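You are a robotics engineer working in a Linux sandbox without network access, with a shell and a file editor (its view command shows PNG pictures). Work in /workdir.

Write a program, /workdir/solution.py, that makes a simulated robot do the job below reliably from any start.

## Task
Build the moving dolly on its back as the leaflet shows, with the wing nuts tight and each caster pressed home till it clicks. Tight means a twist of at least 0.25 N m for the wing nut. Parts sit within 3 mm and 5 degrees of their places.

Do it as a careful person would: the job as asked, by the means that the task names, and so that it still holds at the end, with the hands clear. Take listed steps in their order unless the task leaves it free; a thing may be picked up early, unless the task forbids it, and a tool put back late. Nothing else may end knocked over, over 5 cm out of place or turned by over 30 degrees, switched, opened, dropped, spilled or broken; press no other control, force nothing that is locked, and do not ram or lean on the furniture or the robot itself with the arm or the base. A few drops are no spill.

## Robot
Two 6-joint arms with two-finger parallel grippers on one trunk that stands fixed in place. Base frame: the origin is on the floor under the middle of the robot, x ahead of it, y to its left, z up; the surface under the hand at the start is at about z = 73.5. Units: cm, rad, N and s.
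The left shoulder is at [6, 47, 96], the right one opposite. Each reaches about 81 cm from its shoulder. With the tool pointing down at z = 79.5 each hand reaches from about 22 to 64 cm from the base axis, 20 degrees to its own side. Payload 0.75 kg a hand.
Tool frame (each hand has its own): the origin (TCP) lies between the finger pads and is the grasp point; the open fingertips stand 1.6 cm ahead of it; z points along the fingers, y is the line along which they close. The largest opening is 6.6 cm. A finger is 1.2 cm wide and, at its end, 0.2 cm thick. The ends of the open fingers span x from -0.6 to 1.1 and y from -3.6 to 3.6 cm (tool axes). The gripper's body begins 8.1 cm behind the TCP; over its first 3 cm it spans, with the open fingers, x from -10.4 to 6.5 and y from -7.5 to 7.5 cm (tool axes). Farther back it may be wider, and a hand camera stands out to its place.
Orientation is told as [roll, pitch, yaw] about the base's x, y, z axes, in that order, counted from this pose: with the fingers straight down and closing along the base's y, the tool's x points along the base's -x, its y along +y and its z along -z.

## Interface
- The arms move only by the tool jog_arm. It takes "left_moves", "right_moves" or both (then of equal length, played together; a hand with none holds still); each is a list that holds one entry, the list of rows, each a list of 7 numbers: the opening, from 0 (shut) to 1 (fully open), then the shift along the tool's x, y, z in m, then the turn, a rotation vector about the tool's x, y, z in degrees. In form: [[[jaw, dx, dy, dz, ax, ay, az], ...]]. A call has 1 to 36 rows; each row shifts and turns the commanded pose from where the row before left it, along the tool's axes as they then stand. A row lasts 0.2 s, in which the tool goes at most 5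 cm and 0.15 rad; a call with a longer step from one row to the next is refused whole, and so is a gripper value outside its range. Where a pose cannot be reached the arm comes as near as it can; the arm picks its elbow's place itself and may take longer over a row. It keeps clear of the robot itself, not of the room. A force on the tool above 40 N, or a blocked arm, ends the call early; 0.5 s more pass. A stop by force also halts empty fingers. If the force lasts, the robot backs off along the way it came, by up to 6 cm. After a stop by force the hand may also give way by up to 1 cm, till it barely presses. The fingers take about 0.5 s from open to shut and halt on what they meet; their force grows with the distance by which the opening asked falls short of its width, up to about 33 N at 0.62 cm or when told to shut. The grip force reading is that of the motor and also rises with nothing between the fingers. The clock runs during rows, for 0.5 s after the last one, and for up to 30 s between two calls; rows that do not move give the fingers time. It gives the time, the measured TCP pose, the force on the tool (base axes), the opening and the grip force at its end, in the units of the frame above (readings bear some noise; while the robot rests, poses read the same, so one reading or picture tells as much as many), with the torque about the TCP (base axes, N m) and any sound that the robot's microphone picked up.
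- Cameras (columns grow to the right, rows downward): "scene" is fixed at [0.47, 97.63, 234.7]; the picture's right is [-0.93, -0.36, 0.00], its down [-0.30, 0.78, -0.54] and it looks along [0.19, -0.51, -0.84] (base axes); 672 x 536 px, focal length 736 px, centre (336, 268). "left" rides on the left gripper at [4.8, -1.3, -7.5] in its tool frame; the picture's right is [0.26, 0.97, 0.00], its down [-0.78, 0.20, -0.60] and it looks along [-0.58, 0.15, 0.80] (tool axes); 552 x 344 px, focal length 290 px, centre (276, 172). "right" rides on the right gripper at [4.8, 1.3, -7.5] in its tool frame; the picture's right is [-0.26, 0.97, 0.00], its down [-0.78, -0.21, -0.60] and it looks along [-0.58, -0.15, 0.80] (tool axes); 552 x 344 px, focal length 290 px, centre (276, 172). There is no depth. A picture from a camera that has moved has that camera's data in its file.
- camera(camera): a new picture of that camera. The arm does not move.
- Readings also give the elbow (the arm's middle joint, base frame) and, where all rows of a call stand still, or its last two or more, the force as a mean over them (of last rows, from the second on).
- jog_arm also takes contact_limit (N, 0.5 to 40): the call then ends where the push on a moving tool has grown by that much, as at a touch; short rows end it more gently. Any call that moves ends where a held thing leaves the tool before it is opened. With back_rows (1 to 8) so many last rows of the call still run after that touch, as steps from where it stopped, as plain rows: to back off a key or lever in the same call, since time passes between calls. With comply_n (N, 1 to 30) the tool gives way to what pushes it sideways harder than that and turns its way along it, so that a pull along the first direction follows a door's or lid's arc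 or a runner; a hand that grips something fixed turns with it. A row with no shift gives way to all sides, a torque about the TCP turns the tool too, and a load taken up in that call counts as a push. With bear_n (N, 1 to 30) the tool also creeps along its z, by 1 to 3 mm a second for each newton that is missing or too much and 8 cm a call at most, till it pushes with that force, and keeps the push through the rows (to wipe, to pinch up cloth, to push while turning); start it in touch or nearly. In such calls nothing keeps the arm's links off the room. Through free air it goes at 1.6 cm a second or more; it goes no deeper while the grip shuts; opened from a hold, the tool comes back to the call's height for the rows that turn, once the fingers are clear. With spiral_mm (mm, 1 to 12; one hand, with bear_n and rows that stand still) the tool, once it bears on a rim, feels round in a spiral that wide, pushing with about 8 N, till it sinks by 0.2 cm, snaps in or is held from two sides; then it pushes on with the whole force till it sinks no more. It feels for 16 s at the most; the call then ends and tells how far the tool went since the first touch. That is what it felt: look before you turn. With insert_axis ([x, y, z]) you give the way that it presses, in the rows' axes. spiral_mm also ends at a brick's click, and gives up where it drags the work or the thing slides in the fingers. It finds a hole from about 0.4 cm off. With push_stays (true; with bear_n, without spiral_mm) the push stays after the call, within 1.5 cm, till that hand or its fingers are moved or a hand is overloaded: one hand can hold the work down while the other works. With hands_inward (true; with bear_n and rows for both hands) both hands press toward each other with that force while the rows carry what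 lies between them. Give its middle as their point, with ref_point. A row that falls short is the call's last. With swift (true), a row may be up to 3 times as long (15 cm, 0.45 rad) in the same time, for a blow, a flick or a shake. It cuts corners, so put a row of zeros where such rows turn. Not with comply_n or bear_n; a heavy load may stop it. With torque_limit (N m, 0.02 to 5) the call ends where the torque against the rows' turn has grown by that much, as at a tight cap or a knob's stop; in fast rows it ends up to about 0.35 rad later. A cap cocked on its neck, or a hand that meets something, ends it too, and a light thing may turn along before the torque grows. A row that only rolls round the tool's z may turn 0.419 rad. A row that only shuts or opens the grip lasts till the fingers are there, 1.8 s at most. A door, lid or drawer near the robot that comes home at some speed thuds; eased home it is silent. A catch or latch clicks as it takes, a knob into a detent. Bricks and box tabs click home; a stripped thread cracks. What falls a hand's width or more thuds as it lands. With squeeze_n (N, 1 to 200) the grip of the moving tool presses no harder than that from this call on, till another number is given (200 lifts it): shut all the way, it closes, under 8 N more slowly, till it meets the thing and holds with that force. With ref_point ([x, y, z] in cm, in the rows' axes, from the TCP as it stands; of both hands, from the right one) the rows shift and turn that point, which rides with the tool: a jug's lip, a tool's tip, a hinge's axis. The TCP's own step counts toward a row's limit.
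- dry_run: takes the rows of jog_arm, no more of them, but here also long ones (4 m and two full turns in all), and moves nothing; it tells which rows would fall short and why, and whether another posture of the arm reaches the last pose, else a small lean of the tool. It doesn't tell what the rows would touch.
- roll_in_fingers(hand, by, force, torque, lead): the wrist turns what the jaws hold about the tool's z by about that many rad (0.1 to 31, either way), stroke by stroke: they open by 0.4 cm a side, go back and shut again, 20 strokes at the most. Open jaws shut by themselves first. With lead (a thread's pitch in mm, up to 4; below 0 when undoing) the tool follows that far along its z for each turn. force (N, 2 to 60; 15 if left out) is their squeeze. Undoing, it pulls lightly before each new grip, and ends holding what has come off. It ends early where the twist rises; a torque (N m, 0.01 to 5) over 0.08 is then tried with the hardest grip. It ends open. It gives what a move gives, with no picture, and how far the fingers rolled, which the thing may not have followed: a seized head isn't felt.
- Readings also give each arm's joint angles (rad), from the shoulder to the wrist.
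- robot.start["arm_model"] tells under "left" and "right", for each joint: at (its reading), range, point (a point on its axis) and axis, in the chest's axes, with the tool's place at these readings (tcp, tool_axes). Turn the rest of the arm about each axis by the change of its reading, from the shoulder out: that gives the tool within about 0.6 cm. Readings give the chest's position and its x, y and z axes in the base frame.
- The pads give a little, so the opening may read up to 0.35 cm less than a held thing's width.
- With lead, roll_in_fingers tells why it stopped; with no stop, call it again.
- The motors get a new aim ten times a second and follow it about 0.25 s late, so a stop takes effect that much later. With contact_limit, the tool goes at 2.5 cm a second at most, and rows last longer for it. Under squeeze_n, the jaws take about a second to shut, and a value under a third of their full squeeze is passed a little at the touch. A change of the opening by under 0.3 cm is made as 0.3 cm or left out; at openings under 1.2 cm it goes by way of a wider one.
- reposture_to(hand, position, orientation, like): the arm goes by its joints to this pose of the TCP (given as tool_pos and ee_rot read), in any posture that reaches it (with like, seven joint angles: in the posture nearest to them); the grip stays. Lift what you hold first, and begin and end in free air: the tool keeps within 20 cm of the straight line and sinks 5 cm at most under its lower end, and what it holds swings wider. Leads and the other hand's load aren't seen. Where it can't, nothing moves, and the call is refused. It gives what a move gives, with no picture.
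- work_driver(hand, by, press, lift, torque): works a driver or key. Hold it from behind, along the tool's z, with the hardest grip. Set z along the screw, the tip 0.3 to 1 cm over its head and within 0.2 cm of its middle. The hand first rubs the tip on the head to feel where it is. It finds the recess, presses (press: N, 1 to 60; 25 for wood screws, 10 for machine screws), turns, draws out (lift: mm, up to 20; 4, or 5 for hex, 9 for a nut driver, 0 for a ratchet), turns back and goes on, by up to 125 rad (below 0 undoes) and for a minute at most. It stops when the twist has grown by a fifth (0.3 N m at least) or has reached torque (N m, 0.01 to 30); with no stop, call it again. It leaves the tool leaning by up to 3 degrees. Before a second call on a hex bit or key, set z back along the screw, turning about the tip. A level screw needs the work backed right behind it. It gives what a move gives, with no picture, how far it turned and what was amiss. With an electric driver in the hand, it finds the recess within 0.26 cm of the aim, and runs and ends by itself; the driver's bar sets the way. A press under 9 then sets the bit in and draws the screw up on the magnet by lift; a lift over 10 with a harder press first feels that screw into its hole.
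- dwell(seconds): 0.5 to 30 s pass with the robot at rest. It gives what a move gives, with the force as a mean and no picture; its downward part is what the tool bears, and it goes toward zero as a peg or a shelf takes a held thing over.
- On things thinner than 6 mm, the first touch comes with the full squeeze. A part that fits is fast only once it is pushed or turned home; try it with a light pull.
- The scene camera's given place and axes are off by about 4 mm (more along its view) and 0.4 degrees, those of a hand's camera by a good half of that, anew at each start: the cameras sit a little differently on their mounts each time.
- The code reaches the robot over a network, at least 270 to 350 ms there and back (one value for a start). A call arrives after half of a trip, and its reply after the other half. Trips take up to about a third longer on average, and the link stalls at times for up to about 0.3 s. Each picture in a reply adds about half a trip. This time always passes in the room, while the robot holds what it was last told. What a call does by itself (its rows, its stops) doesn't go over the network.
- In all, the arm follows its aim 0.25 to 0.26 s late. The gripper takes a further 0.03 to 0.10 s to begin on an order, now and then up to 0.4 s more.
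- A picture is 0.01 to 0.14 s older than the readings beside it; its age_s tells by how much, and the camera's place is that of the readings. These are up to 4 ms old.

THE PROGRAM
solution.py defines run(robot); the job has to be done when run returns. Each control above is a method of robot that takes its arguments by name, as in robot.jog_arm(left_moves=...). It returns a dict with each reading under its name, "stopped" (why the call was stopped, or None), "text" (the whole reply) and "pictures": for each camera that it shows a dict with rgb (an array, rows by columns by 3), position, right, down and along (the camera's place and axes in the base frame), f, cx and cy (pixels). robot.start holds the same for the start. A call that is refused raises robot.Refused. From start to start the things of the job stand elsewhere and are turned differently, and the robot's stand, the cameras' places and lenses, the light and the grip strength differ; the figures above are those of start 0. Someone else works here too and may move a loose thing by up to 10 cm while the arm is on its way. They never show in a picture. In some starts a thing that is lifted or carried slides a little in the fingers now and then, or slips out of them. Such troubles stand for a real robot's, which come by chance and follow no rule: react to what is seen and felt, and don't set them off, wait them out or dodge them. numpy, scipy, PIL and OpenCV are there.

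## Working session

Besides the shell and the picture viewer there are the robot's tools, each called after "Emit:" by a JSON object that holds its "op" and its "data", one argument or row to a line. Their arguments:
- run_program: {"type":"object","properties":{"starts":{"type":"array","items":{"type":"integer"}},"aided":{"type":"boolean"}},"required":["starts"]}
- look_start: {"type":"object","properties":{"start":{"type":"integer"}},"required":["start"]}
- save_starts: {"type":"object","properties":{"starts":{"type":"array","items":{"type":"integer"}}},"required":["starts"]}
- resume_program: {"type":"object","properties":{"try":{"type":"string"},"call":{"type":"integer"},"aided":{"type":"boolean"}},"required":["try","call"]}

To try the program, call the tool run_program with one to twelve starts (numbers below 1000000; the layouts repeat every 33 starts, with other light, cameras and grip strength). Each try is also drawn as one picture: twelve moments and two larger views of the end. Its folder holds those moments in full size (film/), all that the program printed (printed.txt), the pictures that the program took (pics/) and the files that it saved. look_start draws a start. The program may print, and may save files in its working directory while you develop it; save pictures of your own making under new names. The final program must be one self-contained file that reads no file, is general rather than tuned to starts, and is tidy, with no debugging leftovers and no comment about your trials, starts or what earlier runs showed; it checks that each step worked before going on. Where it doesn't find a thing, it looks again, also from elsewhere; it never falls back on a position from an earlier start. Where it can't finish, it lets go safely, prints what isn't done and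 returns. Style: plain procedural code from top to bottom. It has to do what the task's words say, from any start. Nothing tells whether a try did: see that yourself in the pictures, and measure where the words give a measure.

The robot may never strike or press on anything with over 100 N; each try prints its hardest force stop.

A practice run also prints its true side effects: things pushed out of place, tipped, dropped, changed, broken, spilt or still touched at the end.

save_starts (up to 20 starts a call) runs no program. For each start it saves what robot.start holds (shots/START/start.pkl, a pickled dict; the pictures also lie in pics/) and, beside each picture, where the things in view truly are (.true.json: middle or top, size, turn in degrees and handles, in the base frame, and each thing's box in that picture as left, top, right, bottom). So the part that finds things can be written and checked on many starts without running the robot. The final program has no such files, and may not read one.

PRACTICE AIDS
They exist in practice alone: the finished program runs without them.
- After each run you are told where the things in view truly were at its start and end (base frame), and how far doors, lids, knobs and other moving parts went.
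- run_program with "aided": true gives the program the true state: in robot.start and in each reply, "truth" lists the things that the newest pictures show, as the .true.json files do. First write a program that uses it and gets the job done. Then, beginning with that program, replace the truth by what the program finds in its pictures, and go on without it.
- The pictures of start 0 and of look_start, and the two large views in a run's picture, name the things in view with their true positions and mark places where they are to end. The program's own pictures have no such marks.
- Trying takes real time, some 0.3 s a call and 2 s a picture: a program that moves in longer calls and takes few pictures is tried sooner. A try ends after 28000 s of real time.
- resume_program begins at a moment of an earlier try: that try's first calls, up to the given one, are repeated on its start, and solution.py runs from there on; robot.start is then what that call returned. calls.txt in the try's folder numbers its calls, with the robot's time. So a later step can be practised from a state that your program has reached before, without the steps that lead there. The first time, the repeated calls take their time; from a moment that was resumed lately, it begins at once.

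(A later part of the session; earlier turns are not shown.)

```bash
cd /workdir && cat src/p1_geometry.py src/p2_shapes.py; ls src; cat src/x1.py; cat build.py sub.py
```

```text
"""Builds the moving dolly: spine, two rails, four wing nuts, four bumper rings, four casters.

Lengths are in cm and angles in rad; a pose is a 4 x 4 matrix in the base frame.
"""
import cv2
import numpy as np
from scipy.optimize import least_squares
from scipy.spatial import ConvexHull
from scipy.spatial.transform import Rotation

PI = np.pi
TABLE_Z = 73.5
SIDE = {'left': 1, 'right': -1}
RANDOM = np.random.default_rng(0)
STATE = {}


# ---------------------------------------------------------------- poses

def unit(v):
    return v / np.maximum(np.linalg.norm(v, axis=-1, keepdims=True), 1e-9)


def shift(x=0.0, y=0.0, z=0.0):
    x, y, z = np.broadcast_arrays(x, y, z)
    T = np.tile(np.eye(4), x.shape + (1, 1))
    T[..., 0, 3], T[..., 1, 3], T[..., 2, 3] = x, y, z
    return T


def spin(i, j, angle):
    T = np.tile(np.eye(4), np.shape(angle) + (1, 1))
    T[..., i, i] = T[..., j, j] = np.cos(angle)
    T[..., j, i], T[..., i, j] = np.sin(angle), -np.sin(angle)
    return T


def rx(angle):
    return spin(1, 2, angle)


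def ry(angle):
    return spin(2, 0, angle)


def rz(angle):
    return spin(0, 1, angle)


def frame(R, place):
    T = np.eye(4)
    T[:3, :3], T[:3, 3] = R, place
    return T


def inv(T):
    out = np.array(T, float)
    out[..., :3, :3] = np.swapaxes(T[..., :3, :3], -1, -2)
    out[..., :3, 3] = -(out[..., :3, :3] @ T[..., :3, 3:])[..., 0]
    return out


def apply(T, points):
    points = np.asarray(points, float)
    moved = points @ np.swapaxes(T[..., :3, :3], -1, -2)
    return moved + (T[..., :3, 3] if points.ndim == 1 else T[..., None, :3, 3])


def motion(six):
    """The pose for a shift and a rotation vector."""
    return frame(Rotation.from_rotvec(six[3:]).as_matrix(), six[:3])


def six_of(T):
    return np.concatenate([T[..., :3, 3], Rotation.from_matrix(T[..., :3, :3]).as_rotvec()], axis=-1)


def level_at(T):
    """The base's axes at the place of T."""
    return shift(*T[:3, 3])


def yaw_of(T):
    return np.arctan2(T[1, 0], T[0, 0])


def lean_of(T):
    return np.arccos(np.clip(T[..., 2, 2], -1, 1))


def apart(A, B):
    return np.linalg.norm(A[..., :3, 3] - B[..., :3, 3], axis=-1)


def line(A, B, step):
    """Poses from A (left out) to B, at most step apart."""
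    six = six_of(inv(A) @ B)
    n = int(max(np.linalg.norm(six[:3]) / step, np.linalg.norm(six[3:]) / 0.08)) + 1
    return np.array([A @ motion(six * k / n) for k in range(1, n + 1)])


# ---------------------------------------------------------------- the arms' kinematics

DOWN = ry(PI)
UPPER_ARM, FOREARM, HAND = (5.95, 0, 30), 30, 19.98
JOINT_LOW = np.array([-2.0, -1.5, 0.44, -1.9, 0.25, -2.98])
JOINT_HIGH = np.array([2.0, 1.19, 2.85, 1.9, 2.12, 2.98])


def forward(hand, q):
    """The tool's pose as the motors tell it."""
    s, q = -SIDE[hand], np.moveaxis(np.asarray(q), -1, 0)
    return (shift(6, 47 * SIDE[hand], 96) @ rz(s * q[0]) @ ry(q[1]) @ shift(*UPPER_ARM) @ ry(q[2]) @ shift(z=FOREARM)
            @ rz(s * q[3]) @ ry(q[4]) @ rz(s * q[5]) @ shift(z=HAND))


def inverse(hand, T):
    """Joint angles with the elbow up and the wrist bent down; out of reach, the elbow comes out straight."""
    s = -SIDE[hand]
    wrist = T[..., :3, 3] - HAND * T[..., :3, 2] - [6, 47 * SIDE[hand], 96]
    waist, out, up = np.arctan2(wrist[..., 1], wrist[..., 0]), np.hypot(wrist[..., 0], wrist[..., 1]), wrist[..., 2]
    upper, crook = np.linalg.norm(UPPER_ARM), np.arctan2(UPPER_ARM[0], UPPER_ARM[2])
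    bend = np.arccos(np.clip((out ** 2 + up ** 2 - upper ** 2 - FOREARM ** 2) / (2 * upper * FOREARM), -1, 1))
    shoulder = np.arctan2(out, up) - np.arctan2(FOREARM * np.sin(bend), upper + FOREARM * np.cos(bend)) - crook
    M = ry(-shoulder - bend - crook) @ rz(-waist) @ T
    return np.stack([s * waist, shoulder, bend + crook, s * np.arctan2(M[..., 1, 2], M[..., 0, 2]), lean_of(M),
                     s * np.arctan2(M[..., 2, 1], -M[..., 2, 0])], axis=-1)


def tool_at(hand, q, errors=None):
    """The tool's true pose. The errors are: joint zeros (6), the arm's foot (3), the tool on its flange (6)."""
    errors = STATE[hand]['errors'] if errors is None else errors
    return shift(*errors[6:9]) @ forward(hand, q + errors[:6]) @ motion(errors[9:])


def joints_for(hand, T):
    errors = STATE[hand]['errors']
    return inverse(hand, shift(*-errors[6:9]) @ T @ inv(motion(errors[9:]))) - errors[:6]


def in_range(q):
    return ((q > JOINT_LOW) & (q < JOINT_HIGH)).all(axis=-1)


def tool_of(hand):
    return tool_at(hand, STATE[hand]['q'])


# ---------------------------------------------------------------- the shapes of things, as convex solids

TABLE, PINE, TEAK, BLUE, RED, STEEL, TYRE, HUB, HOLE, FINGER, PEG = range(11)
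# Each material against the table: log brightness, red over green, green over blue.
TINT = np.array([[0, 0, 0], [-.15, .17, .38], [-.75, .38, .42], [-.5, -.5, -.5], [-.8, 1.0, -.05], [-.25, -.03, -.05],
                 [-1.1, -.05, -.08], [-.1, 0, 0], [-1.7, .3, .1], [-1.6, 0, 0], [-.5, .15, .25]])
NO_POINTS = np.zeros((0, 3))
ON_EDGE = rx(PI / 2)

DECK_TOP, STUD_X, STUD_Y, STUD_TOP, PEG_X, PEG_TOP = 1.74, 16.65, 4.2, 5.15, 8.52, 2.98
RAIL_TOP, BOSS_Y, BOSS_TOP = 2.67, 10.32, 4.1
WHEEL, STEM = (1.43, 0, 3.6), 2.87
STAND_TOP, STAND_HOLES = 3.4, (-11.15, -3.7, 3.7, 11.15)


def solid(corners, stuff, points=NO_POINTS, ways=NO_POINTS, cone=None):
    """A convex body, with points on its edges and the ways these edges run."""
    planes = ConvexHull(corners).equations
    planes = planes[np.unique(planes.round(4), axis=0, return_index=True)[1]]
    mid = (corners.min(0) + corners.max(0)) / 2
    return dict(corners=corners, planes=planes, stuff=stuff, mid=mid, size=np.linalg.norm(corners - mid, axis=1).max(),
                points=points, ways=ways, cone=cone)


def loft(lower, upper, stuff, T=np.eye(4), gap=0.4):
    lower, upper = apply(T, lower), apply(T, upper)
    points, ways = [], []
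    for a, b in [*zip(lower, np.roll(lower, 1, 0)), *zip(upper, np.roll(upper, 1, 0)), *zip(lower, upper)]:
        n = max(1, round(np.linalg.norm(b - a) / gap))
        points += [a + (b - a) * (k + 0.5) / n for k in range(n)]
        ways += [unit(b - a)] * n
    return [solid(np.vstack([lower, upper]), stuff, np.array(points), np.array(ways))]


def prism(corners, z0, z1, stuff, T=np.eye(4), gap=0.4):
    return loft([(*p, z0) for p in corners], [(*p, z1) for p in corners], stuff, T, gap)


def block(x0, x1, y0, y1, z0, z1, stuff, gap=0.5):
    return prism([(x0, y0), (x1, y0), (x1, y1), (x0, y1)], z0, z1, stuff, gap=gap)


def turned(profile, stuff, T=np.eye(4), n=24):
    """A body of revolution from its (radius, height) profile."""
    around = T @ rz(np.arange(n) * 2 * PI / n)
    solids = []
    for k, ((r0, z0), (r1, z1)) in enumerate(zip(profile, profile[1:])):
        rims = np.vstack([apply(around, [r0, 0, z0]), apply(around, [r1, 0, z1])])
        first = n if k or z1 - z0 < 0.03 else 0
        solids.append(solid(rims, stuff, rims[first:], np.tile(around[:, :3, 1], (2, 1))[first:],
                            (T, r0, z0, r1, z1) if z1 - z0 > 0.1 else None))
    return solids


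def spot(x, y, z, radius, stuff=HOLE, n=16):
    return turned([(radius, z - 0.01), (radius, z + 0.01)], stuff, shift(x, y), n)


def deck_shape():
    shape = block(-19, 19, -12.5, 12.5, 0, DECK_TOP, PINE, 0.8)
    for x in (-1, 1):
        shape += turned([(0.365, DECK_TOP), (0.365, PEG_TOP - 0.3), (0.28, PEG_TOP)], PEG, shift(x * PEG_X), 12)
        for y in (-1, 1):
            shape += turned([(0.33, DECK_TOP), (0.33, STUD_TOP)], STEEL, shift(x * STUD_X, y * STUD_Y), 12)
    return shape


def spine_shape():
    shape = block(-18.8, 18.8, -1.5, 1.5, -0.8, 0.8, BLUE)
    return shape + [s for x in (-PEG_X, PEG_X) for z in (-0.8, 0.8) for s in spot(x, 0, z, 0.4)]


def rail_shape():
    shape = (block(-2.28, 2.28, -1.73, 1.73, 1.6, RAIL_TOP, TEAK) + block(-2.28, 2.28, 1.73, 12.5, 0, RAIL_TOP, TEAK)
             + block(-2.28, 2.28, -12.5, -1.73, 0, RAIL_TOP, TEAK))
    for y in (-1, 1):
        shape += spot(0, y * STUD_Y, RAIL_TOP, 0.4)
        shape += turned([(1.1, RAIL_TOP), (1.1, BOSS_TOP - 0.02)], TEAK, shift(0, y * BOSS_Y))
        shape += spot(0, y * BOSS_Y, BOSS_TOP - 0.01, 1.1, STEEL, 24) + spot(0, y * BOSS_Y, BOSS_TOP, 0.52)
    return shape


def nut_shape():
    shape = turned([(1.21, 0), (1.21, 0.2)], STEEL) + turned([(0.85, 0.2), (0.76, 1.19)], STEEL, n=20)
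    wing = np.array([(0.7, 0.15), (1.93, 0.97), (2.12, 2.07), (1.72, 2.51), (1.2, 2.3), (0.65, 1.19)])
    for side in (-1, 1):
        shape += prism(wing * [side, 1], -0.17, 0.17, STEEL, ON_EDGE, 0.25)
    return shape + spot(0, 0, 1.19, 0.41) + spot(0, 0, 0, 0.41)


def ring_shape(n=24):
    wall = [(1.19, 0, -0.7), (2.5, 0, -0.7), (2.78, 0, -0.42), (2.78, 0, 0.42), (2.5, 0, 0.7), (1.19, 0, 0.7)]
    shape = []
    for k in range(n):
        here, there = rz(k * 2 * PI / n), rz((k + 1) * 2 * PI / n)
        shape.append(solid(np.vstack([apply(here, wall), apply(there, wall)]), RED, apply(here, wall),
                           np.tile(here[:3, 1], (len(wall), 1))))
    return shape


def caster_shape():
    axle = shift(*WHEEL) @ ON_EDGE
    shape = turned([(2.1, -0.95), (2.49, -0.58), (2.49, 0.58), (2.1, 0.95)], TYRE, axle, 40)
    shape += turned([(1.62, -0.97), (1.62, 0.97)], HUB, axle, 32)
    shape += turned([(0.3, -STEM), (0.47, 0.3 - STEM), (0.47, 0)], STEEL, n=12)
    shape += turned([(1.68, 0), (1.8, 0.12), (1.8, 0.67), (1.68, 0.79)], STEEL)
    fork = [(-1.22, 0.79), (1.38, 0.79), (2.21, 3.51), (1.9, 4.31), (0.92, 4.28)]
    for side in (-1, 1):
        shape += prism(fork, side * 1.11, side * 1.29, STEEL, ON_EDGE, 0.3)
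    return shape


def stand_shape():
    return block(-3, 3, -14, 14, 0, STAND_TOP, PINE, 0.7) + [s for y in STAND_HOLES for s in spot(0, y, STAND_TOP, 0.55)]


def finger_shape(side):
    mirror = np.array([1, side, 1])
    tip = np.array([(-0.19, 0, 1.59), (0.78, 0, 1.59), (0.78, 0.2, 1.59), (-0.19, 0.2, 1.59)])
    root = np.array([(-2.31, 0.58, -4.3), (1.98, 0.58, -4.3), (1.98, 2.78, -4.3), (-2.31, 2.78, -4.3)])
    shape = loft(root * mirror, tip * mirror, FINGER, gap=0.15)
    for profile in (((-2.31, -4.3), (2.3, -4.3), (-1.5, -8), (1, -8)),
                    ((2.3, -4.2), (3.1, -4.8), (3.35, -5.3), (3.25, -5.9), (2.7, -6.4), (1, -8), (0, -5))):
        shape.append(solid(np.array([(x, y, z) for x, z in profile for y in (0.7, 2.5)]) * mirror, FINGER))
    return shape


SHAPES = dict(deck=deck_shape(), spine=spine_shape(), rail=rail_shape(), nut=nut_shape(), ring=ring_shape(),
              caster=caster_shape(), stand=stand_shape(), finger=finger_shape(1), thumb=finger_shape(-1))
CORNERS = {kind: np.vstack([s['corners'] for s in shape]) for kind, shape in SHAPES.items()}
RADIUS = {kind: np.linalg.norm(corners, axis=1).max() for kind, corners in CORNERS.items()}


def new_thing(kind, T):
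    return dict(kind=kind, T=T, seat=None, held=None)


def fingers_at(tool, width):
    return [new_thing('finger', tool @ shift(0, width / 2)), new_thing('thumb', tool @ shift(0, -width / 2))]


def without(things, *gone):
    return [t for t in things if not any(t is g for g in gone)]
dev.py
p1_geometry.py
p2_shapes.py
p3_vision.py
p4_room.py
p5_moves.py
p6_looks.py
p7_plans.py
p8_skills.py
x1.py


def begin(robot):
    STATE.update(robot=robot, things=[])
    for hand in SIDE:
        STATE[hand] = dict(errors=np.zeros(15), way=np.zeros(6), play=PLAY, touching=False, opening=FULL_OPEN, parked=False)
    take_reading(robot.start)
    for hand in SIDE:
        arm = STATE[hand]
        arm.update(aim=arm['q'], order=forward(hand, arm['q']), mount=find_mount(hand, robot.start['pictures'][hand]))
    th = truth_things(robot.start['truth'])
    STATE.update(things=th, deck=[t for t in th if t['kind'] == 'deck'][0])
    STATE['leaflet'] = flat_at(STATE['deck']['T'][0, 3] + 18, STATE['deck']['T'][1, 3] + 2, 0)
    sights = []
    for hand in ('right', 'left'):
        calibrate(hand, sights)
    trace('deck', STATE['deck']['T'][:3, 3], np.degrees(yaw_of(STATE['deck']['T'])))
    trace_state('calibrated')


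def bring(kind, seat):
    loose = [t for t in STATE['things'] if t['kind'] == kind and t['seat'] is None]
    for leg in range(4):
        ways = ways_on(room_for(), kind, seat)
        plans = [best_grasp(t, ways) for t in loose]
        k = np.argmin([p[0] for p in plans])
        (cost, hand, g, alike), thing = plans[k], loose[k]
        h = list(SIDE).index(hand)
        trace('PLAN', kind, thing['T'][:3, 3], hand, g, round(cost, 1))
        if not take(thing, hand, g, alike):
            trace('take failed')
            if not thing['held']:
                continue
        if ways['straight'][h, g] <= ways['onward'][h, g]:
            return hand, thing, line_up(hand, seat)
        set_down(hand, ways['places'][ways['by_place'][h, :, g].argmin()] @ ALIKE[kind])
        loose = [thing]


def run(robot):
    try:
        begin(robot)
        for kind in ('spine', 'rail'):
            for seat in seats_of(kind):
                hand, thing, seat = bring(kind, seat)
                lower_in(hand, seat)
                let_go(hand, WIDTH[kind] + 1.0)
                refit(thing, look(hand), 0.3)
                trace('RESULT', kind, six_of(inv(STATE['deck']['T'] @ seat) @ thing['T']).round(3).tolist())
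                thing.update(seat=seat, T=STATE['deck']['T'] @ seat)
                trace_state(kind)
        park(hand)
        trace_state('rails')
    finally:
        trace_save()
import sys,glob,re
def source(parts,dev=True):
    s=''.join(open(p).read() for p in parts)
    if not dev: s=''.join(l for l in s.splitlines(True) if '# DEV' not in l)
    return s
if __name__=='__main__':
    a=sys.argv[1:]
    core=sorted(glob.glob('/workdir/src/p*.py'))
    if a==['final']: s=source(core,False)
    else: s=source(core+['/workdir/src/dev.py']+a)
    open('/workdir/solution.py','w').write(s)
    open('/workdir/lib.py','w').write(source(core+['/workdir/src/dev.py']))
    compile(s,'solution.py','exec')
def sub(f,a,b):
    f=f if '/' in f else __import__('glob').glob('/workdir/src/'+f+'*')[0]
    s=open(f).read(); assert s.count(a)==1,(f,a,s.count(a)); open(f,'w').write(s.replace(a,b))
```

```bash
cd /workdir && ls runs runs/010_start12 | head -80; grep -n "STATE" runs/010_start12/trace.txt; awk '/STATE calibrated/{f=1} f' runs/010_start12/trace.txt | cut -c1-220
```

```text
runs:
003_start0
004_start2
004_start5
005_start2
005_start22
006_start17
006_start24
007_start22
008_start22
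009_start12
009_start22
010_start12
010_start22

runs/010_start12:
calls.txt
f001.jpg
f002.jpg
f003.jpg
f004.jpg
f005.jpg
f006.jpg
f007.jpg
f008.jpg
f009.jpg
f010.jpg
f011.jpg
f012.jpg
f013.jpg
f014.jpg
f015.jpg
f016.jpg
f017.jpg
f018.jpg
f019.jpg
f020.jpg
f021.jpg
f022.jpg
f023.jpg
f024.jpg
f025.jpg
f026.jpg
f027.jpg
f028.jpg
f029.jpg
f030.jpg
f031.jpg
f032.jpg
f033.jpg
f034.jpg
f035.jpg
f036.jpg
f037.jpg
f038.jpg
f039.jpg
f040.jpg
f041.jpg
f042.jpg
f043.jpg
f044.jpg
film
film.png
pics
printed.txt
solution.py
trace.pkl
trace.txt
72:STATE calibrated
126:STATE spine
209:STATE rail
266:STATE rail
269:STATE rails
STATE calibrated
PLAN spine [29.7  5.8 74.3] left 2 0.8
travel left 0 0 1.51 11
    l t=81 at [29.59  4.52 80.07] off [-0.07 -0.01  0.17] w 6.6 g 0.0 F [-4.3  8.   2. ] M [0.1  0.09 0.  ]  
view 17 refit spine 1.00/102
moved [ 0.13 -0.25 -0.04 -0.    0.   -0.01]
    l t=83 at [29.64  4.69 77.95] off [ 0.23 -0.07  0.16] w 4.4 g 0.1 F [ 0.5 -1.   2.8] M [0.16 0.04 0.02]  
    l t=84 at [29.42  4.81 77.62] off [ 0.01  0.05 -0.17] w 4.4 g 0.0 F [ 2.5 -4.4 -0.6] M [ 0.13  0.01 -0.04]  
settle 1 [[0.0, 0.05, -0.17]] [ 1.85 10.43  8.59  4.03  5.    2.16]
view 18 refit spine 0.98/87
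moved [-0.03  0.01 -0.03 -0.   -0.    0.  ]
    l t=86 at [29.6   5.19 76.04] off [0.17 0.08 0.05] w 4.4 g 0.0 F [ 0.4 -1.7  2.8] M [0.14 0.12 0.03]  
    l t=87 at [29.59  5.25 75.45] off [0.15 0.04 0.05] w 4.4 g 0.1 F [ 1.2 -1.7  3.2] M [0.1  0.06 0.03]  
    l t=88 at [29.31  5.26 75.29] off [-0.13  0.05 -0.11] w 4.4 g 0.1 F [ 1.3 -3.6  1.3] M [ 0.18  0.   -0.03]  
    l t=89 at [29.31  5.11 75.43] off [-0.13 -0.1   0.03] w 4.4 g 0.0 F [-4.   8.2  1.6] M [-0.19 -0.09 -0.02]  
    l t=90 at [29.59  5.19 75.45] off [ 0.15 -0.02  0.05] w 4.4 g 0.0 F [ 0.5 -0.5  2.5] M [0.13 0.14 0.05]  
settle 3 [[0.15, -0.02, 0.05]] [ 2.07 10.7   8.8   2.69  4.85  1.29]
    l t=92 at [29.62  5.21 75.41] off [ 0.03  0.02 -0.04] w 2.92 g 32.7 F [-1.4  3.8  4. ] M [-0.14  0.01  0.  ]  
    l t=93 at [29.55  5.38 79.36] off [-0.07  0.17 -0.55] w 2.92 g 33.1 F [ 0.8 -1.7 -6.7] M [-0.13 -0.13 -0.04]  
view 19 grip spine 0.92/64
slid [-0.002, 0.18, 0.075, 0.007, -0.007, 0.003]
seat costs [inf 0.4]
travel left 89 0.25 0.4 36
    l t=102 at [47.26  5.05 81.01] off [-0.11  0.09 -0.02] w 2.92 g 32.7 F [ 1.9 -1.7  0.9] M [ 0.16  0.11 -0.07]  
view 20 grip spine 0.94/64
slid [0.029, -0.012, -0.007, -0.001, -0.001, -0.001]
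view 21 assembly deck 0.96/28
deck moved [-0.045, -0.034, -0.018, 0.0, -0.0, 0.005]
    l t=104 at [47.19  5.13 79.39] off [-0.12  0.1  -0.31] w 2.92 g 33.1 F [-8.3  8.2  0.1] M [-0.12 -0.08  0.04]  
    l t=105 at [47.17  5.06 79.39] off [-0.14  0.04 -0.31] w 2.92 g 32.9 F [ 11.5 -11.2  -4.7] M [ 0.16  0.07 -0.03]  
    l t=106 at [47.28  4.94 79.77] off [-0.03 -0.09  0.07] w 2.92 g 33.0 F [ 1.6 -0.4 -6.4] M [-0.12 -0.16  0.02]  
settle 2 [[-0.07, -0.09, 0.06], [0.01, -0.09, 0.08]] [ 2.23 13.75  7.74  3.11  4.08  1.92]
view 22 grip spine 0.76/66
slid [0.001, -0.005, 0.012, 0.0, 0.015, -0.0]
view 23 assembly deck 0.00/0
deck moved [-0.0, 0.0, 0.0, -0.0, -0.0, -0.0]
    l t=108 at [47.49  4.83 79.51] off [ 0.18 -0.18  0.52] w 2.92 g 33.1 F [-3.1  4.   0.4] M [0.01 0.13 0.04]  
    l t=109 at [47.14  5.13 78.9 ] off [-0.16  0.11 -0.09] w 2.92 g 33.1 F [-2.9  2.3  1.6] M [-0.27 -0.1   0.13]  
    l t=110 at [47.17  4.9  78.98] off [-0.14 -0.12 -0.  ] w 2.92 g 33.3 F [-9.8  9.3 -0.1] M [-0.04 -0.17  0.02]  
    l t=111 at [47.62  5.01 78.89] off [ 0.31 -0.   -0.1 ] w 2.92 g 32.9 F [ 12.  -10.8  -4.6] M [ 0.14  0.1  -0.04]  
    l t=112 at [47.33  5.22 78.93] off [ 0.02  0.21 -0.06] w 2.92 g 33.2 F [ 5.8 -5.  -5.3] M [-0.12 -0.16  0.05]  
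    l t=114 at [47.29  4.81 79.3 ] off [-0.02 -0.21  0.31] w 2.92 g 32.4 F [-8.   7.2 -0.6] M [-0.09 -0.09  0.03]  
settle 5 [[-0.06, -0.21, 0.31], [0.04, -0.2, 0.32]] [ 3.03 16.36  2.3   2.51  2.07  2.89]
    l t=115 at [47.43  4.75 78.8 ] off [ 0.12 -0.26  0.66] w 2.92 g 32.9 F [-0.9 -0.2  9.6] M [ 0.31  0.2  -0.11]  
lower 0.84 [-0.283, -0.107, 1.506, -0.009, 0.01, -0.01]
    l t=116 at [47.51  4.68 78.76] off [ 0.2  -0.33  1.46] w 2.92 g 33.1 F [-5.2  4.5 17.3] M [ 0.26  0.29 -0.13]  
lower 0 [-0.37, -0.18, 1.47, -0.008, 0.017, -0.008]
    l t=118 at [47.62  4.6  78.73] off [ 0.31 -0.41  1.83] w 2.92 g 32.9 F [-3.2  4.3 20.9] M [ 0.2   0.37 -0.09]  
lower -0.4 [-0.468, -0.288, 1.442, -0.011, 0.024, -0.007]
    l t=119 at [47.55  4.89 77.25] off [ 0.24 -0.13  0.35] w 4.04 g 0.1 F [ 2.1 -2.   2.5] M [ 0.11  0.13 -0.01]  
    l t=121 at [47.49  5.64 81.52] off [-0.01 -0.08 -0.16] w 4.02 g 0.1 F [ 11.  -10.4  -3.1] M [-0.12 -0.12  0.06]  
view 24 refit spine 0.54/92
moved [-0.12  0.11 -0.   -0.    0.    0.01]
RESULT spine [-0.468, -0.288, 1.442, -0.011, 0.024, -0.007]
STATE spine
PLAN rail [45.4 34.5 73.5] left 0 6.0
travel left 0 0.25 2.0 15
    l t=126 at [45.63 34.28 81.74] off [-0.07 -0.25  0.2 ] w 6.6 g 0.0 F [ 1.9 -1.   2.9] M [-0.04  0.17  0.06]  
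view 25 refit rail 0.91/146
moved [ 0.06 -0.15  0.08  0.01 -0.   -0.01]
    l t=127 at [45.55 34.51 79.63] off [0.07 0.06 0.11] w 6.0 g 0.2 F [1.2 0.3 3.2] M [0.04 0.18 0.04]  
settle 0 [[0.06, 0.06, 0.11]] [ 3.91 17.28  2.3   2.16  2.6   2.88]
view 26 refit rail 0.92/143
moved [ 0.01 -0.04  0.04 -0.    0.    0.  ]
    l t=129 at [45.46 34.45 77.66] off [ 0.    0.02 -0.1 ] w 6.0 g 0.1 F [ 0.6 -1.1  2.5] M [-0.01  0.18  0.07]  
    l t=130 at [45.53 34.42 77.16] off [ 0.06 -0.01 -0.  ] w 6.0 g 0.0 F [ 1.7 -0.5  2.6] M [ 0.12  0.14 -0.07]  
settle 0 [[0.06, -0.01, -0.0]] [ 3.6  17.28  2.3   1.32  2.6   0.9 ]
    l t=132 at [45.52 34.43 77.11] off [-0.01  0.01 -0.04] w 4.56 g 33.0 F [-2.   0.2  4.7] M [-0.16 -0.27 -0.03]  
    l t=134 at [45.08 34.61 81.33] off [-0.43  0.17 -0.28] w 4.56 g 32.7 F [ 0.5  0.8 -7.9] M [-0.11 -0.14  0.04]  
view 27 grip rail 0.92/128
slid [0.02, -0.009, -0.007, 0.002, 0.0, 0.001]
travel left 82 0.25 0.42 18
    l t=139 at [29.36 -2.06 79.2 ] off [-0.18  0.3  -0.79] w 4.56 g 32.9 F [ 1.1 -1.   0.6] M [0.1  0.1  0.04]  
    l t=140 at [30.   -2.14 77.91] off [0.47 0.22 0.13] w 4.56 g 33.1 F [ 0.7 -1.9 -0.7] M [ 0.15 -0.02 -0.04]  
    l t=141 at [29.47 -2.26 77.06] off [-0.07  0.1  -0.03] w 4.56 g 32.9 F [-5.   9.7  0. ] M [ 0.09 -0.06 -0.01]  
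settle 0 [[-0.07, 0.11, 0.02]] [ 2.6  17.5   4.46  1.32  2.13  0.9 ]
    l t=142 at [29.49 -2.52 77.18] off [ 0.02 -0.26  0.12] w 5.76 g 0.0 F [-0.5  1.4  1.7] M [0.1  0.13 0.03]  
    l t=144 at [29.44 -2.36 81.66] off [-0.08  0.14 -0.01] w 5.76 g 0.0 F [ 1.6 -3.2 -4.8] M [-0.18 -0.01  0.02]  
view 28 refit rail 0.92/144
moved [ 0.05 -0.03  0.07  0.01  0.    0.  ]
PLAN rail [29.45 -1.97 73.57] right 0 0.4
travel left 0 0 2.0 26
    l t=151 at [26.99 51.88 99.86] off [-0.01 -0.12 -0.14] w 6.56 g 0.1 F [5.2 1.6 0.2] M [ 0.   -0.18  0.02]  
travel right 0 0 2.0 24
    r t=157 at [29.34 -2.35 80.36] off [-0.07 -0.72 -1.25] w 6.6 g 0.1 F [-3.  -6.4  1.7] M [-0.18  0.14  0.  ]  
view 29 refit rail 0.94/153
moved [-0.12  0.08  0.12 -0.01  0.    0.01]
    r t=159 at [29.54 -1.73 79.64] off [0.01 0.02 0.01] w 6.0 g 0.1 F [-0.8 -0.7  2.8] M [-0.18  0.01  0.03]  
settle 0 [[0.01, 0.01, 0.01]] [ 1.96 10.    8.    3.9   5.    3.  ]
view 30 refit rail 0.94/142
moved [ 0.01  0.16  0.05 -0.01 -0.    0.  ]
    r t=161 at [29.5  -1.9  78.04] off [-0.05  0.02  0.16] w 6.0 g 0.1 F [0.9 1.  2.7] M [-0.19  0.06  0.06]  
    r t=162 at [29.75 -1.73 77.23] off [ 0.2   0.19 -0.05] w 6.0 g 0.0 F [-5.  -9.   1.9] M [ 0.21  0.   -0.01]  
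    r t=164 at [29.7  -2.03 77.01] off [ 0.15 -0.11 -0.26] w 6.0 g 0.0 F [ 4.6  8.7 -1.6] M [-0.11  0.12 -0.01]  
    r t=165 at [29.34 -2.08 76.98] off [-0.21 -0.16 -0.3 ] w 6.0 g 0.0 F [ 3.   7.2 -5. ] M [ 0.18 -0.17  0.02]  
    r t=166 at [29.38 -1.86 77.26] off [-0.17  0.06 -0.01] w 6.0 g 0.0 F [ 2.4  4.6 -3.8] M [ 0.04  0.1  -0.03]  
settle 3 [[-0.17, 0.06, -0.01]] [ 2.44 11.35  5.75  2.28  3.08  3.42]
    r t=167 at [29.41 -1.89 77.29] off [ 0.03 -0.03  0.03] w 4.56 g 33.2 F [ 3.7  6.9 -1. ] M [-0.15 -0.02  0.06]  
    r t=168 at [29.4  -1.99 81.3 ] off [-0.01 -0.1  -0.5 ] w 4.56 g 32.6 F [ 0.7  1.2 -7.4] M [ 0.19 -0.01 -0.05]  
view 31 grip rail 0.86/133
slid [0.007, 0.128, 0.026, -0.001, -0.002, -0.005]
seat costs [0.4 0.3]
travel right 0 0.25 1.17 15
    r t=173 at [ 49.05 -12.29  85.25] off [-0.08 -0.24  0.52] w 4.56 g 32.5 F [-10.   -9.1  -3.5] M [ 0.05 -0.18  0.02]  
view 32 grip rail 0.90/133
slid [0.002, 0.003, -0.005, -0.003, 0.001, 0.0]
view 33 assembly deck 1.00/3 spine 0.90/38
deck moved [0.137, -0.073, -0.029, -0.0, -0.0, -0.001]
    r t=175 at [ 48.96 -11.88  83.66] off [-0.1   0.32  0.26] w 4.56 g 32.7 F [1.3 0.3 0.4] M [-0.05  0.22  0.01]  
    r t=176 at [ 49.05 -12.1   83.31] off [-0.01  0.1  -0.09] w 4.56 g 33.0 F [ 1.5  1.6 -0.4] M [-0.06  0.18 -0.03]  
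settle 1 [[-0.01, 0.12, -0.09], [-0.01, 0.12, -0.1]] [ 1.69 11.35  6.89  2.48  3.74  3.42]
view 34 grip rail 0.90/133
slid [0.0, 0.001, -0.002, -0.0, 0.0, 0.0]
view 35 assembly deck 1.00/3 spine 0.82/38
deck moved [0.002, -0.025, -0.03, -0.0, -0.0, 0.0]
    r t=178 at [ 49.21 -12.25  82.54] off [ 0.17 -0.05 -0.11] w 4.56 g 32.8 F [1.5 1.5 1.1] M [-0.06  0.19 -0.03]  
    r t=179 at [ 49.01 -12.31  82.5 ] off [-0.03 -0.11 -0.15] w 4.56 g 33.8 F [11.7  8.8 -1.9] M [-0.17 -0.05  0.  ]  
    r t=180 at [ 48.97 -12.26  82.51] off [-0.07 -0.06 -0.14] w 4.56 g 33.3 F [ 2.6  0.7 -5. ] M [ 0.1  -0.17  0.05]  
    r t=181 at [ 48.98 -12.21  82.54] off [-0.06 -0.01 -0.11] w 4.56 g 32.7 F [-0.5 -0.4 -5.2] M [ 0.11 -0.04 -0.04]  
    r t=182 at [ 48.93 -12.1   82.52] off [-0.1   0.1  -0.13] w 4.56 g 32.9 F [ 6.   4.4 -4.6] M [-0.16  0.09 -0.01]  
    r t=183 at [ 49.21 -12.17  82.84] off [0.17 0.03 0.19] w 4.56 g 33.7 F [ 3.1  3.5 -4.4] M [-0.05  0.2   0.  ]  
settle 5 [[0.17, 0.04, 0.2], [0.17, 0.04, 0.19]] [ 2.19 12.23  4.01  1.52  2.01  3.63]
    r t=185 at [ 49.21 -12.2   82.45] off [0.18 0.   0.65] w 4.56 g 32.5 F [3.3 2.4 9.5] M [-0.17  0.38 -0.02]  
lower 3.01 [0.002, -0.205, 3.66, -0.008, -0.004, 0.001]
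    r t=186 at [ 49.28 -12.19  82.38] off [0.25 0.01 1.58] w 4.56 g 33.5 F [-0.5 -2.1 18. ] M [-0.29  0.36 -0.01]  
lower 2.01 [0.021, -0.3, 3.588, -0.015, -0.008, 0.002]
    r t=188 at [ 49.44 -12.12  82.2 ] off [0.41 0.08 2.4 ] w 4.56 g 33.0 F [-8.  -6.8 22.3] M [-0.36  0.37 -0.03]  
lower 1.01 [0.091, -0.489, 3.407, -0.022, -0.011, -0.002]
    r t=189 at [ 49.71 -12.1   81.57] off [0.67 0.11 2.79] w 4.56 g 33.5 F [-9.  -8.  24.1] M [-0.28  0.3   0.03]  
lower 0 [0.105, -0.796, 2.777, -0.033, -0.015, -0.003]
    r t=190 at [ 49.84 -12.06  81.31] off [0.8  0.15 2.93] w 4.56 g 32.9 F [-7.  -5.1 23.2] M [-0.28  0.3   0.01]  
lower -0.4 [0.141, -0.938, 2.516, -0.036, -0.017, -0.003]
    r t=193 at [ 49.84 -12.09  81.32] off [0.8  0.12 2.94] w 5.56 g 0.1 F [-1.  -0.6  0.7] M [ 0.07  0.08 -0.06]  
    r t=194 at [ 48.94 -12.17  83.01] off [-0.75 -0.05 -2.81] w 5.56 g 0.0 F [ 0.4  0.2 -4.2] M [ 0.12 -0.19  0.04]  
view 36 refit rail 0.35/163
moved [-0.49 -0.5   0.04 -0.   -0.    0.02]
RESULT rail [0.141, -0.938, 2.516, -0.036, -0.017, -0.003]
STATE rail
PLAN rail [46.4 44.4 73.5] left 0 0.5
travel right 0 0 2.0 21
    r t=200 at [ 27.02 -52.18  99.8 ] off [ 0.02 -0.18 -0.2 ] w 6.56 g 0.1 F [ 5.9 -0.5  1.1] M [-0.1  -0.09  0.01]  
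travel left 0 0 2.0 12
    l t=204 at [46.33 44.29 80.52] off [-0.37 -0.08 -1.02] w 6.56 g 0.0 F [-6.2  0.8  2.2] M [-0.02  0.2   0.04]  
view 37 refit rail 0.91/144
moved [-0.01  0.07  0.09 -0.01 -0.   -0.  ]
    l t=205 at [46.71 44.33 79.77] off [ 0.16 -0.03  0.24] w 5.96 g 0.1 F [1.6 0.2 3.2] M [-0.02  0.18  0.04]  
    l t=206 at [46.53 44.34 79.46] off [-0.02 -0.03 -0.07] w 5.96 g 0.0 F [ 1.8 -0.4  2.1] M [ 0.04  0.16 -0.07]  
settle 1 [[-0.02, -0.03, -0.07]] [ 2.69 15.27  6.59  1.22  4.53  0.9 ]
view 38 refit rail 0.89/141
moved [-0.02  0.01  0.05  0.    0.    0.  ]
    l t=208 at [46.4  44.41 77.79] off [-0.17  0.06  0.  ] w 5.96 g 0.1 F [-3.8  0.1  2.9] M [-0.04  0.18  0.04]  
    l t=210 at [46.47 44.4  77.17] off [-0.11  0.05 -0.02] w 5.96 g 0.0 F [-4.9 -0.2  2.8] M [-0.04  0.16  0.06]  
    l t=211 at [46.62 44.29 77.17] off [ 0.04 -0.06 -0.01] w 5.96 g 0.0 F [-3.   0.1  1.1] M [ 0.07  0.09 -0.05]  
settle 1 [[0.05, -0.06, -0.01]] [ 2.67 15.31  6.64  1.2   4.53  2.16]
    l t=212 at [46.66 44.32 77.17] off [ 0.04  0.03 -0.  ] w 4.56 g 32.8 F [-5.5 -0.5  0.8] M [-0.01  0.13  0.07]  
    l t=214 at [46.7  44.33 81.82] off [0.04 0.01 0.14] w 4.56 g 32.7 F [ 1.2  0.4 -7.6] M [-0.07 -0.15  0.04]  
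view 39 grip rail 0.90/130
slid [0.053, -0.024, 0.024, 0.002, 0.001, -0.002]
seat costs [0.5 0.3]
travel left 0 0 0.17 9
    l t=217 at [46.21 21.18 84.36] off [-0.1   0.2  -0.31] w 4.56 g 33.1 F [-9.3  4.9 -2.1] M [-0.15 -0.12  0.06]  
view 40 grip rail 0.91/130
slid [0.006, -0.001, -0.006, 0.002, 0.0, 0.0]
view 41 assembly deck 1.00/2 spine 0.78/39 rail 0.00/0
deck moved [-0.125, 0.03, 0.002, 0.0, 0.0, -0.003]
    l t=219 at [46.66 21.34 83.36] off [ 0.27  0.24 -0.04] w 4.56 g 33.5 F [-0.3  0.9  0.5] M [ 0.17  0.07 -0.01]  
    l t=220 at [46.39 21.26 83.22] off [ 0.    0.15 -0.18] w 4.56 g 33.1 F [ 8.5 -5.  -6.3] M [ 0.01 -0.1  -0.07]  
settle 1 [[-0.0, 0.14, -0.18], [-0.0, 0.14, -0.17]] [ 2.6  14.88  7.68  1.99  4.37  3.42]
view 42 grip rail 0.91/130
slid [0.003, 0.0, -0.002, -0.001, -0.0, 0.0]
view 43 assembly deck 1.00/2 spine 0.79/36 rail 0.00/0
deck moved [0.0, 0.0, 0.013, 0.0, -0.0, 0.0]
    l t=221 at [46.45 21.13 82.93] off [0.06 0.02 0.27] w 4.56 g 33.3 F [ 1.2 -0.2  0.1] M [0.09 0.11 0.02]  
    l t=222 at [46.31 21.07 82.51] off [-0.08 -0.04 -0.14] w 4.56 g 33.1 F [-2.5  2.4 -1.7] M [-0.13 -0.05  0.01]  
    l t=224 at [46.32 21.06 82.62] off [-0.07 -0.05 -0.03] w 4.56 g 32.9 F [ 6.  -3.9 -6.6] M [-0.07 -0.03  0.06]  
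    l t=224 at [46.33 21.06 82.65] off [-0.06 -0.05 -0.  ] w 4.56 g 33.6 F [ 5.4 -4.4 -6.1] M [-0.1   0.    0.03]  
    l t=226 at [46.59 21.11 82.73] off [ 0.2  -0.    0.07] w 4.56 g 33.0 F [ 9.2 -5.4 -4.8] M [0.13 0.1  0.  ]  
    l t=227 at [46.4  21.17 82.69] off [0.01 0.06 0.03] w 4.56 g 32.8 F [ 6.1 -3.2 -5. ] M [-0.05 -0.12  0.01]  
settle 5 [[0.01, 0.07, 0.04], [0.02, 0.05, 0.03]] [ 3.17 16.53  7.68  2.94  4.46  4.43]
    l t=228 at [46.36 21.08 81.77] off [-0.03 -0.03 -0.03] w 4.56 g 33.0 F [ 0.3 -0.3  1.3] M [ 0.15  0.11 -0.01]  
lower 3.01 [-0.037, 0.045, 2.979, 0.005, 0.003, -0.006]
    l t=230 at [46.45 21.08 80.92] off [ 0.06 -0.03  0.11] w 4.56 g 32.6 F [0.7 0.6 2.6] M [0.13 0.09 0.01]  
lower 2.01 [-0.044, -0.037, 2.12, 0.005, 0.003, -0.006]
    l t=231 at [46.41 21.06 79.92] off [ 0.02 -0.05  0.11] w 4.56 g 33.0 F [0.5 0.7 2.6] M [0.12 0.11 0.01]  
lower 1.01 [-0.065, -0.002, 1.12, 0.004, 0.004, -0.005]
    l t=232 at [46.4  21.07 78.95] off [ 0.01 -0.04  0.15] w 4.56 g 33.2 F [-0.8  2.6  4.1] M [ 0.08  0.29 -0.05]  
lower 0 [-0.046, 0.003, 0.151, 0.003, 0.002, -0.005]
    l t=234 at [46.41 21.07 78.93] off [ 0.02 -0.04  0.53] w 4.56 g 32.9 F [-0.9  2.8 12.2] M [ 0.35  0.38 -0.03]  
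lower -0.4 [-0.055, -0.013, 0.129, 0.002, 0.004, -0.005]
    l t=235 at [46.36 20.89 78.6 ] off [-0.03 -0.22  0.2 ] w 5.56 g 0.0 F [-0.5  0.4  2.2] M [0.06 0.19 0.04]  
    l t=237 at [46.41 20.76 83.32] off [ 0.06 -0.13  0.22] w 5.56 g 0.2 F [ 0.3  0.2 -4.1] M [-0.15 -0.14  0.01]  
view 44 refit rail 0.91/137
moved [-0.02 -0.11  0.06 -0.01  0.   -0.  ]
RESULT rail [-0.078, -0.119, 0.186, -0.008, 0.005, -0.005]
STATE rail
travel left 0 0 2.0 17
    l t=242 at [ 26.89  51.87 100.1 ] off [-0.11 -0.13  0.1 ] w 6.56 g 0.1 F [5.2 0.9 1.2] M [ 0.05 -0.14 -0.01]  
STATE rails
```

```bash
cd /workdir && awk '/STATE calibrated/{f=1} f' runs/010_start22/trace.txt | cut -c1-200 | head -110; grep -E "errors|deck " runs/010_start12/trace.txt | sed -n '8p;9p;16p;17p' | cut -c1-260
```

```text
STATE calibrated
PLAN spine [27.3 -0.7 74.3] left 6 3.1
travel left 0 0 0.4 11
    l t=82 at [27.33  1.7  79.11] off [ 0.07  0.19 -0.49] w 6.61 g 0.1 F [ 4.4 -7.5 -3.7] M [ 0.12  0.04 -0.08]  
view 17 refit spine 1.00/86
moved [-0.05  0.08  0.    0.   -0.   -0.  ]
    l t=84 at [27.46  0.84 78.09] off [ 0.11 -0.01  0.47] w 4.39 g 0.1 F [-3.4  4.8  2.8] M [ 0.13  0.07 -0.04]  
    l t=85 at [27.37  0.87 77.64] off [0.02 0.02 0.02] w 4.39 g 0.0 F [-3.7  6.2  1.5] M [-0.15 -0.05  0.03]  
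settle 1 [[0.02, 0.02, 0.02]] [ 2.   12.9   7.35  3.71  3.79  0.9 ]
view 18 refit spine 1.00/77
moved [ 0.02  0.02  0.    0.   -0.   -0.  ]
    l t=87 at [27.51  0.12 75.84] off [ 0.13 -0.09 -0.09] w 4.39 g 0.1 F [-3.2  6.3  3. ] M [ 0.12  0.03 -0.06]  
    l t=89 at [27.52 -0.13 75.46] off [ 0.13 -0.13  0.09] w 4.39 g 0.0 F [-0.2  0.9  2.7] M [0.13 0.15 0.01]  
    l t=90 at [27.31  0.02 75.38] off [-0.07  0.02  0.01] w 4.39 g 0.1 F [-0.2  1.8  2.8] M [-0.09 -0.11  0.02]  
settle 1 [[-0.07, 0.02, 0.01]] [ 2.   12.9   7.33  2.95  5.72  0.99]
    l t=92 at [27.3   0.03 75.37] off [-0.01  0.01 -0.01] w 2.93 g 29.0 F [-1.2  3.2  3. ] M [-0.34  0.    0.  ]  
    l t=93 at [27.14  0.08 79.45] off [-0.16  0.05 -0.42] w 3.01 g 0.0 F [-0.4 -0.5 -5.5] M [-0.11 -0.08  0.04]  
view 19 grip spine 0.07/58
slid [0.029, 0.073, 0.026, 0.013, 0.041, -0.029]
take failed
seat costs [1.8 inf]
travel left 82 0.25 0.4 13
    l t=95 at [27.21 -0.06 80.37] off [-22.46  -1.77  -0.48] w 0.0 g 20.8 F [-1.6  1.7 -0.8] M [-0.08 -0.1  -0.01] stopped in row 1 (left hand): the held thing left the tool; the commanded pose is now
view 20 grip spine 0.06/16
slid [0.0, -0.004, -0.0, -0.001, 0.003, 0.001]
view 21 assembly deck 0.53/11
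deck moved [0.019, 0.169, 0.007, 0.0, 0.0, -0.001]
    l t=104 at [49.51  1.61 78.9 ] off [-0.16 -0.09 -0.65] w 0.0 g 20.7 F [-12.1   9.9   2.1] M [-0.12  0.    0.06]  
    l t=105 at [49.85  1.8  79.32] off [ 0.18  0.1  -0.23] w 0.0 g 21.1 F [ 14.3 -12.   -3.6] M [ 0.11  0.11 -0.04]  
    l t=106 at [49.76  1.73 79.67] off [0.09 0.03 0.12] w 0.0 g 20.4 F [ 1.5 -1.  -4.5] M [-0.11 -0.11  0.05]  
settle 2 [[0.09, 0.02, 0.1], [0.09, 0.02, 0.14]] [ 2.35 16.43  5.69  2.85  3.1   0.99]
view 22 grip spine 0.00/16
slid [-0.0, -0.0, 0.001, 0.0, -0.0, -0.0]
view 23 assembly deck 1.00/9
deck moved [-0.0, 0.002, -0.001, 0.0, 0.0, 0.001]
    l t=108 at [49.55  1.69 78.8 ] off [-0.12 -0.01  0.01] w 0.0 g 20.3 F [-0.8  0.5  2.1] M [ 0.13  0.07 -0.03]  
    l t=109 at [49.47  1.69 78.58] off [-0.2  -0.02 -0.22] w 0.0 g 20.8 F [-10.4   8.6   1.3] M [-0.09 -0.1   0.05]  
    l t=110 at [49.75  1.72 78.91] off [0.08 0.01 0.12] w 0.0 g 21.0 F [-10.2   8.2   1.6] M [ 0.02 -0.19  0.05]  
    l t=111 at [49.77  1.63 78.89] off [ 0.1  -0.07  0.09] w 0.0 g 20.8 F [ 13.7 -12.6  -4.6] M [ 0.12  0.08 -0.01]  
    l t=112 at [49.79  1.71 78.94] off [0.12 0.01 0.14] w 0.0 g 20.6 F [11.  -8.6 -3.7] M [-0.11 -0.02  0.03]  
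    l t=114 at [49.49  1.6  78.68] off [-0.18 -0.11 -0.11] w 0.0 g 20.8 F [-8.9  8.1  1.6] M [-0.06 -0.05  0.02]  
settle 5 [[-0.14, -0.1, -0.09], [-0.23, -0.1, -0.15]] [ 2.6  18.58  6.83  2.49  2.83  1.05]
    l t=115 at [49.67  1.7  77.93] off [-0.01 -0.   -0.01] w 0.0 g 20.8 F [ 1.6 -1.7  1.3] M [ 0.14  0.08 -0.04]  
lower 0.84 [0.006, -0.009, 0.826, -0.006, -0.002, 0.005]
    l t=116 at [49.62  1.76 77.2 ] off [-0.05  0.06  0.1 ] w 0.0 g 20.9 F [ 1.  -0.7  1.9] M [ 0.15  0.08 -0.04]  
lower 0 [-0.054, -0.048, 0.097, -0.001, -0.003, 0.007]
    l t=118 at [49.62  1.79 76.95] off [-0.05  0.09  0.24] w 0.0 g 20.5 F [-1.7  1.7  5.9] M [ 0.18  0.13 -0.01]  
lower -0.4 [-0.083, -0.05, -0.154, -0.004, -0.003, 0.006]
    l t=119 at [48.98  1.36 76.98] off [-0.69 -0.35  0.27] w 3.91 g 0.1 F [-6.   4.6  9.2] M [ 0.1  -0.02  0.04]  
    l t=121 at [49.69  3.27 81.01] off [ 0.65  0.38 -0.2 ] w 4.0 g 0.1 F [12.3 -9.9 -3.3] M [-0.16 -0.05  0.08]  
view 24 refit spine 0.01/87
moved [ 0.   -0.27  0.    0.    0.    0.01]
RESULT spine [-0.083, -0.05, -0.154, -0.004, -0.003, 0.006]
STATE spine
PLAN rail [57.6 42.2 73.5] left 0 5.8
travel left 0 0.25 1.9 16
    l t=126 at [57.57 42.22 81.39] off [-0.29 -0.12 -0.15] w 6.61 g 0.1 F [-6.   0.5  1.9] M [-0.06  0.1   0.04]  
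view 25 refit rail 0.89/148
moved [ 0.2   0.13  0.04  0.01 -0.    0.  ]
    l t=128 at [58.   42.16 79.38] off [-0.02 -0.04 -0.11] w 5.99 g 0.0 F [-8.3  0.6  3. ] M [-0.04  0.16  0.03]  
settle 0 [[-0.02, -0.04, -0.11]] [ 2.37 20.    7.45  2.5   4.09  2.49]
view 26 refit rail 0.86/143
moved [ 0.   -0.04  0.04  0.   -0.   -0.  ]
    l t=130 at [58.01 42.16 77.76] off [ 0.03 -0.02  0.03] w 5.99 g 0.1 F [ 2.  -0.4  1.1] M [0.   0.14 0.01]  
    l t=131 at [57.87 42.17 76.97] off [-0.12 -0.02 -0.15] w 5.99 g 0.0 F [-5.4  1.2  1.5] M [0.02 0.11 0.04]  
    l t=132 at [58.3  42.24 77.27] off [0.31 0.05 0.15] w 5.99 g 0.0 F [-0.5  0.1 -4.1] M [ 0.08 -0.14 -0.03]  
    l t=133 at [58.14 42.25 77.61] off [0.15 0.06 0.49] w 5.99 g 0.2 F [11.3 -2.1 -3.5] M [ 0.06  0.14 -0.08]  
    l t=134 at [57.64 41.98 76.63] off [-0.35 -0.21 -0.49] w 5.99 g 0.1 F [-9.7  1.9  0.9] M [-0.04 -0.13  0.04]  
settle 3 [[-0.36, -0.21, -0.49]] [ 2.53 17.12  5.64  3.1   3.38  2.36]
    l t=136 at [57.74 41.98 76.61] off [ 0.1  -0.   -0.02] w 4.55 g 29.5 F [-3.   0.6  3.2] M [-0.29  0.07 -0.02]  
    l t=138 at [57.5  42.01 80.67] off [-0.24  0.03 -0.44] w 4.55 g 29.1 F [ 1.8  0.  -7.7] M [ 0.04 -0.15  0.  ]  
view 27 grip rail 0.86/130
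slid [-0.132, -0.058, -0.068, 0.002, 0.006, -0.003]
travel left 0 0.25 0.26 20
    l t=143 at [29.96 -1.07 78.78] off [ 0.47  0.77 -0.69] w 4.55 g 29.1 F [-4.3 10.6 -0.6] M [-0.18 -0.01  0.04]  
    l t=144 at [29.71 -1.88 77.19] off [ 0.22 -0.04 -0.08] w 4.55 g 28.8 F [-4.6  9.5  0.3] M [ 0.18 -0.01 -0.02]  
    l t=146 at [29.54 -1.93 76.54] off [ 0.04 -0.09 -0.03] w 4.55 g 29.0 F [-1.2  4.5  3. ] M [ 0.09  0.   -0.08]  
settle 0 [[0.04, -0.1, 0.02]] [ 2.53 18.2   6.99  3.69  3.63  2.35]
    l t=147 at [29.5  -1.97 76.43] off [-0.04 -0.04 -0.11] w 5.76 g 0.0 F [ 0.6 -1.5  0.6] M [ 0.06 -0.07 -0.06]  
    l t=149 at [29.54 -2.1  81.38] off [ 0.09 -0.16  0.45] w 5.76 g 0.0 F [ 0.3 -1.2 -4.2] M [-0.08 -0.12 -0.03]  
view 28 refit rail 0.85/145
moved [-0.06  0.09  0.04  0.01 -0.   -0.01]
PLAN rail [29.56 -2.09 73.54] right 0 0.4
travel left 0 0 2.0 26
    l t=156 at [ 26.58  51.89 100.48] off [-0.42 -0.11  0.48] w 6.55 g 0.0 F [5.4 1.7 1.1] M [ 0.14 -0.14  0.01]  
travel right 0 0 2.0 24
    r t=162 at [29.77 -2.5  80.76] off [ 0.21 -0.76 -0.82] w 6.61 g 0.0 F [-3.9 -6.7  2.4] M [-0.09  0.14 -0.05]  
view 29 refit rail 0.89/152
moved [-0.02  0.17  0.06 -0.01  0.    0.01]
    r t=164 at [29.72 -1.89 79.67] off [0.14 0.08 0.13] w 5.99 g 0.1 F [2.  1.3 2.1] M [-0.19  0.02  0.06]  
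    r t=165 at [29.59 -1.8  79.39] off [ 0.01  0.17 -0.15] w 5.99 g 0.0 F [3.  4.6 0.1] M [-0.14  0.14 -0.04]  
    r t=166 at [29.52 -2.13 79.37] off [-0.06 -0.16 -0.18] w 5.99 g 0.0 F [ 3.1  3.6 -3.1] M [ 0.22 -0.05  0.01]  
settle 2 [[-0.06, -0.17, -0.18]] [ 2.1  11.21  8.19  3.18  3.16  1.56]
view 30 refit rail 0.86/146
moved [-0.    0.03  0.02 -0.    0.    0.  ]
    r t=168 at [29.46 -1.88 77.8 ] off [-0.12  0.13  0.04] w 5.99 g 0.0 F [1.6 1.5 2. ] M [-0.15  0.03 -0.02]  
    r t=169 at [29.51 -2.2  77.05] off [-0.07 -0.19 -0.11] w 5.99 g 0.1 F [-2.2 -4.   3.1] M [-0.12  0.15 -0.05]  
    r t=170 at [29.79 -1.82 77.27] off [0.21 0.18 0.11] w 5.99 g 0.0 F [-3.5 -5.  -0.1] M [ 0.01  0.04 -0.03]  
    r t=171 at [29.45 -2.03 76.92] off [-0.13 -0.03 -0.24] w 5.99 g 0.2 F [ 3.5  7.7 -3.1] M [-0.03 -0.02  0.05]  
    r t=172 at [29.46 -2.17 77.06] off [-0.12 -0.16 -0.1 ] w 5.99 g 0.1 F [ 0.6  3.5 -5.1] M [ 0.16 -0.11  0.03]  
settle 3 [[-0.13, -0.17, -0.1]] [ 2.41 11.1   7.23  2.82  5.25  0.95]
    r t=174 at [29.47 -2.28 77.16] off [ 0.01 -0.11  0.09] w 4.55 g 28.8 F [-0.2  0.2  0.2] M [ 0.1  -0.03 -0.02]  
    r t=175 at [29.35 -2.54 81.08] off [-0.12 -0.26 -0.58] w 4.55 g 29.1 F [ 1.5  1.1 -7.4] M [ 0.18 -0.05  0.  ]  
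view 31 grip rail 0.87/140
slid [0.018, 0.131, -0.136, 0.005, 0.013, 0.005]
seat costs [1.5 0.9]
travel right 0 0.25 1.13 15
    r t=180 at [ 49.74 -15.42  84.96] off [0.02 0.25 0.42] w 4.55 g 28.4 F [-9.2 -6.2 -2.4] M [ 0.09 -0.2   0.  ]  
view 32 grip rail 0.86/139
slid [0.005, -0.006, -0.004, -0.013, 0.001, 0.001]
errors [1.1 1.8 1.5 1.8] [-0.    0.    0.   -0.02 -0.01  0.    0.   -0.   -0.02  0.06 -0.03 -0.02  0.   -0.    0.  ]
view 5 sight deck 0.95/203
errors [1.6 2.4 1.9 2.2 2.5 2.  1.8 2.2] [-0.    0.    0.   -0.02 -0.01 -0.    0.    0.   -0.04  0.09 -0.03 -0.01 -0.   -0.   -0.  ]
view 9 sight deck 0.89/157
```

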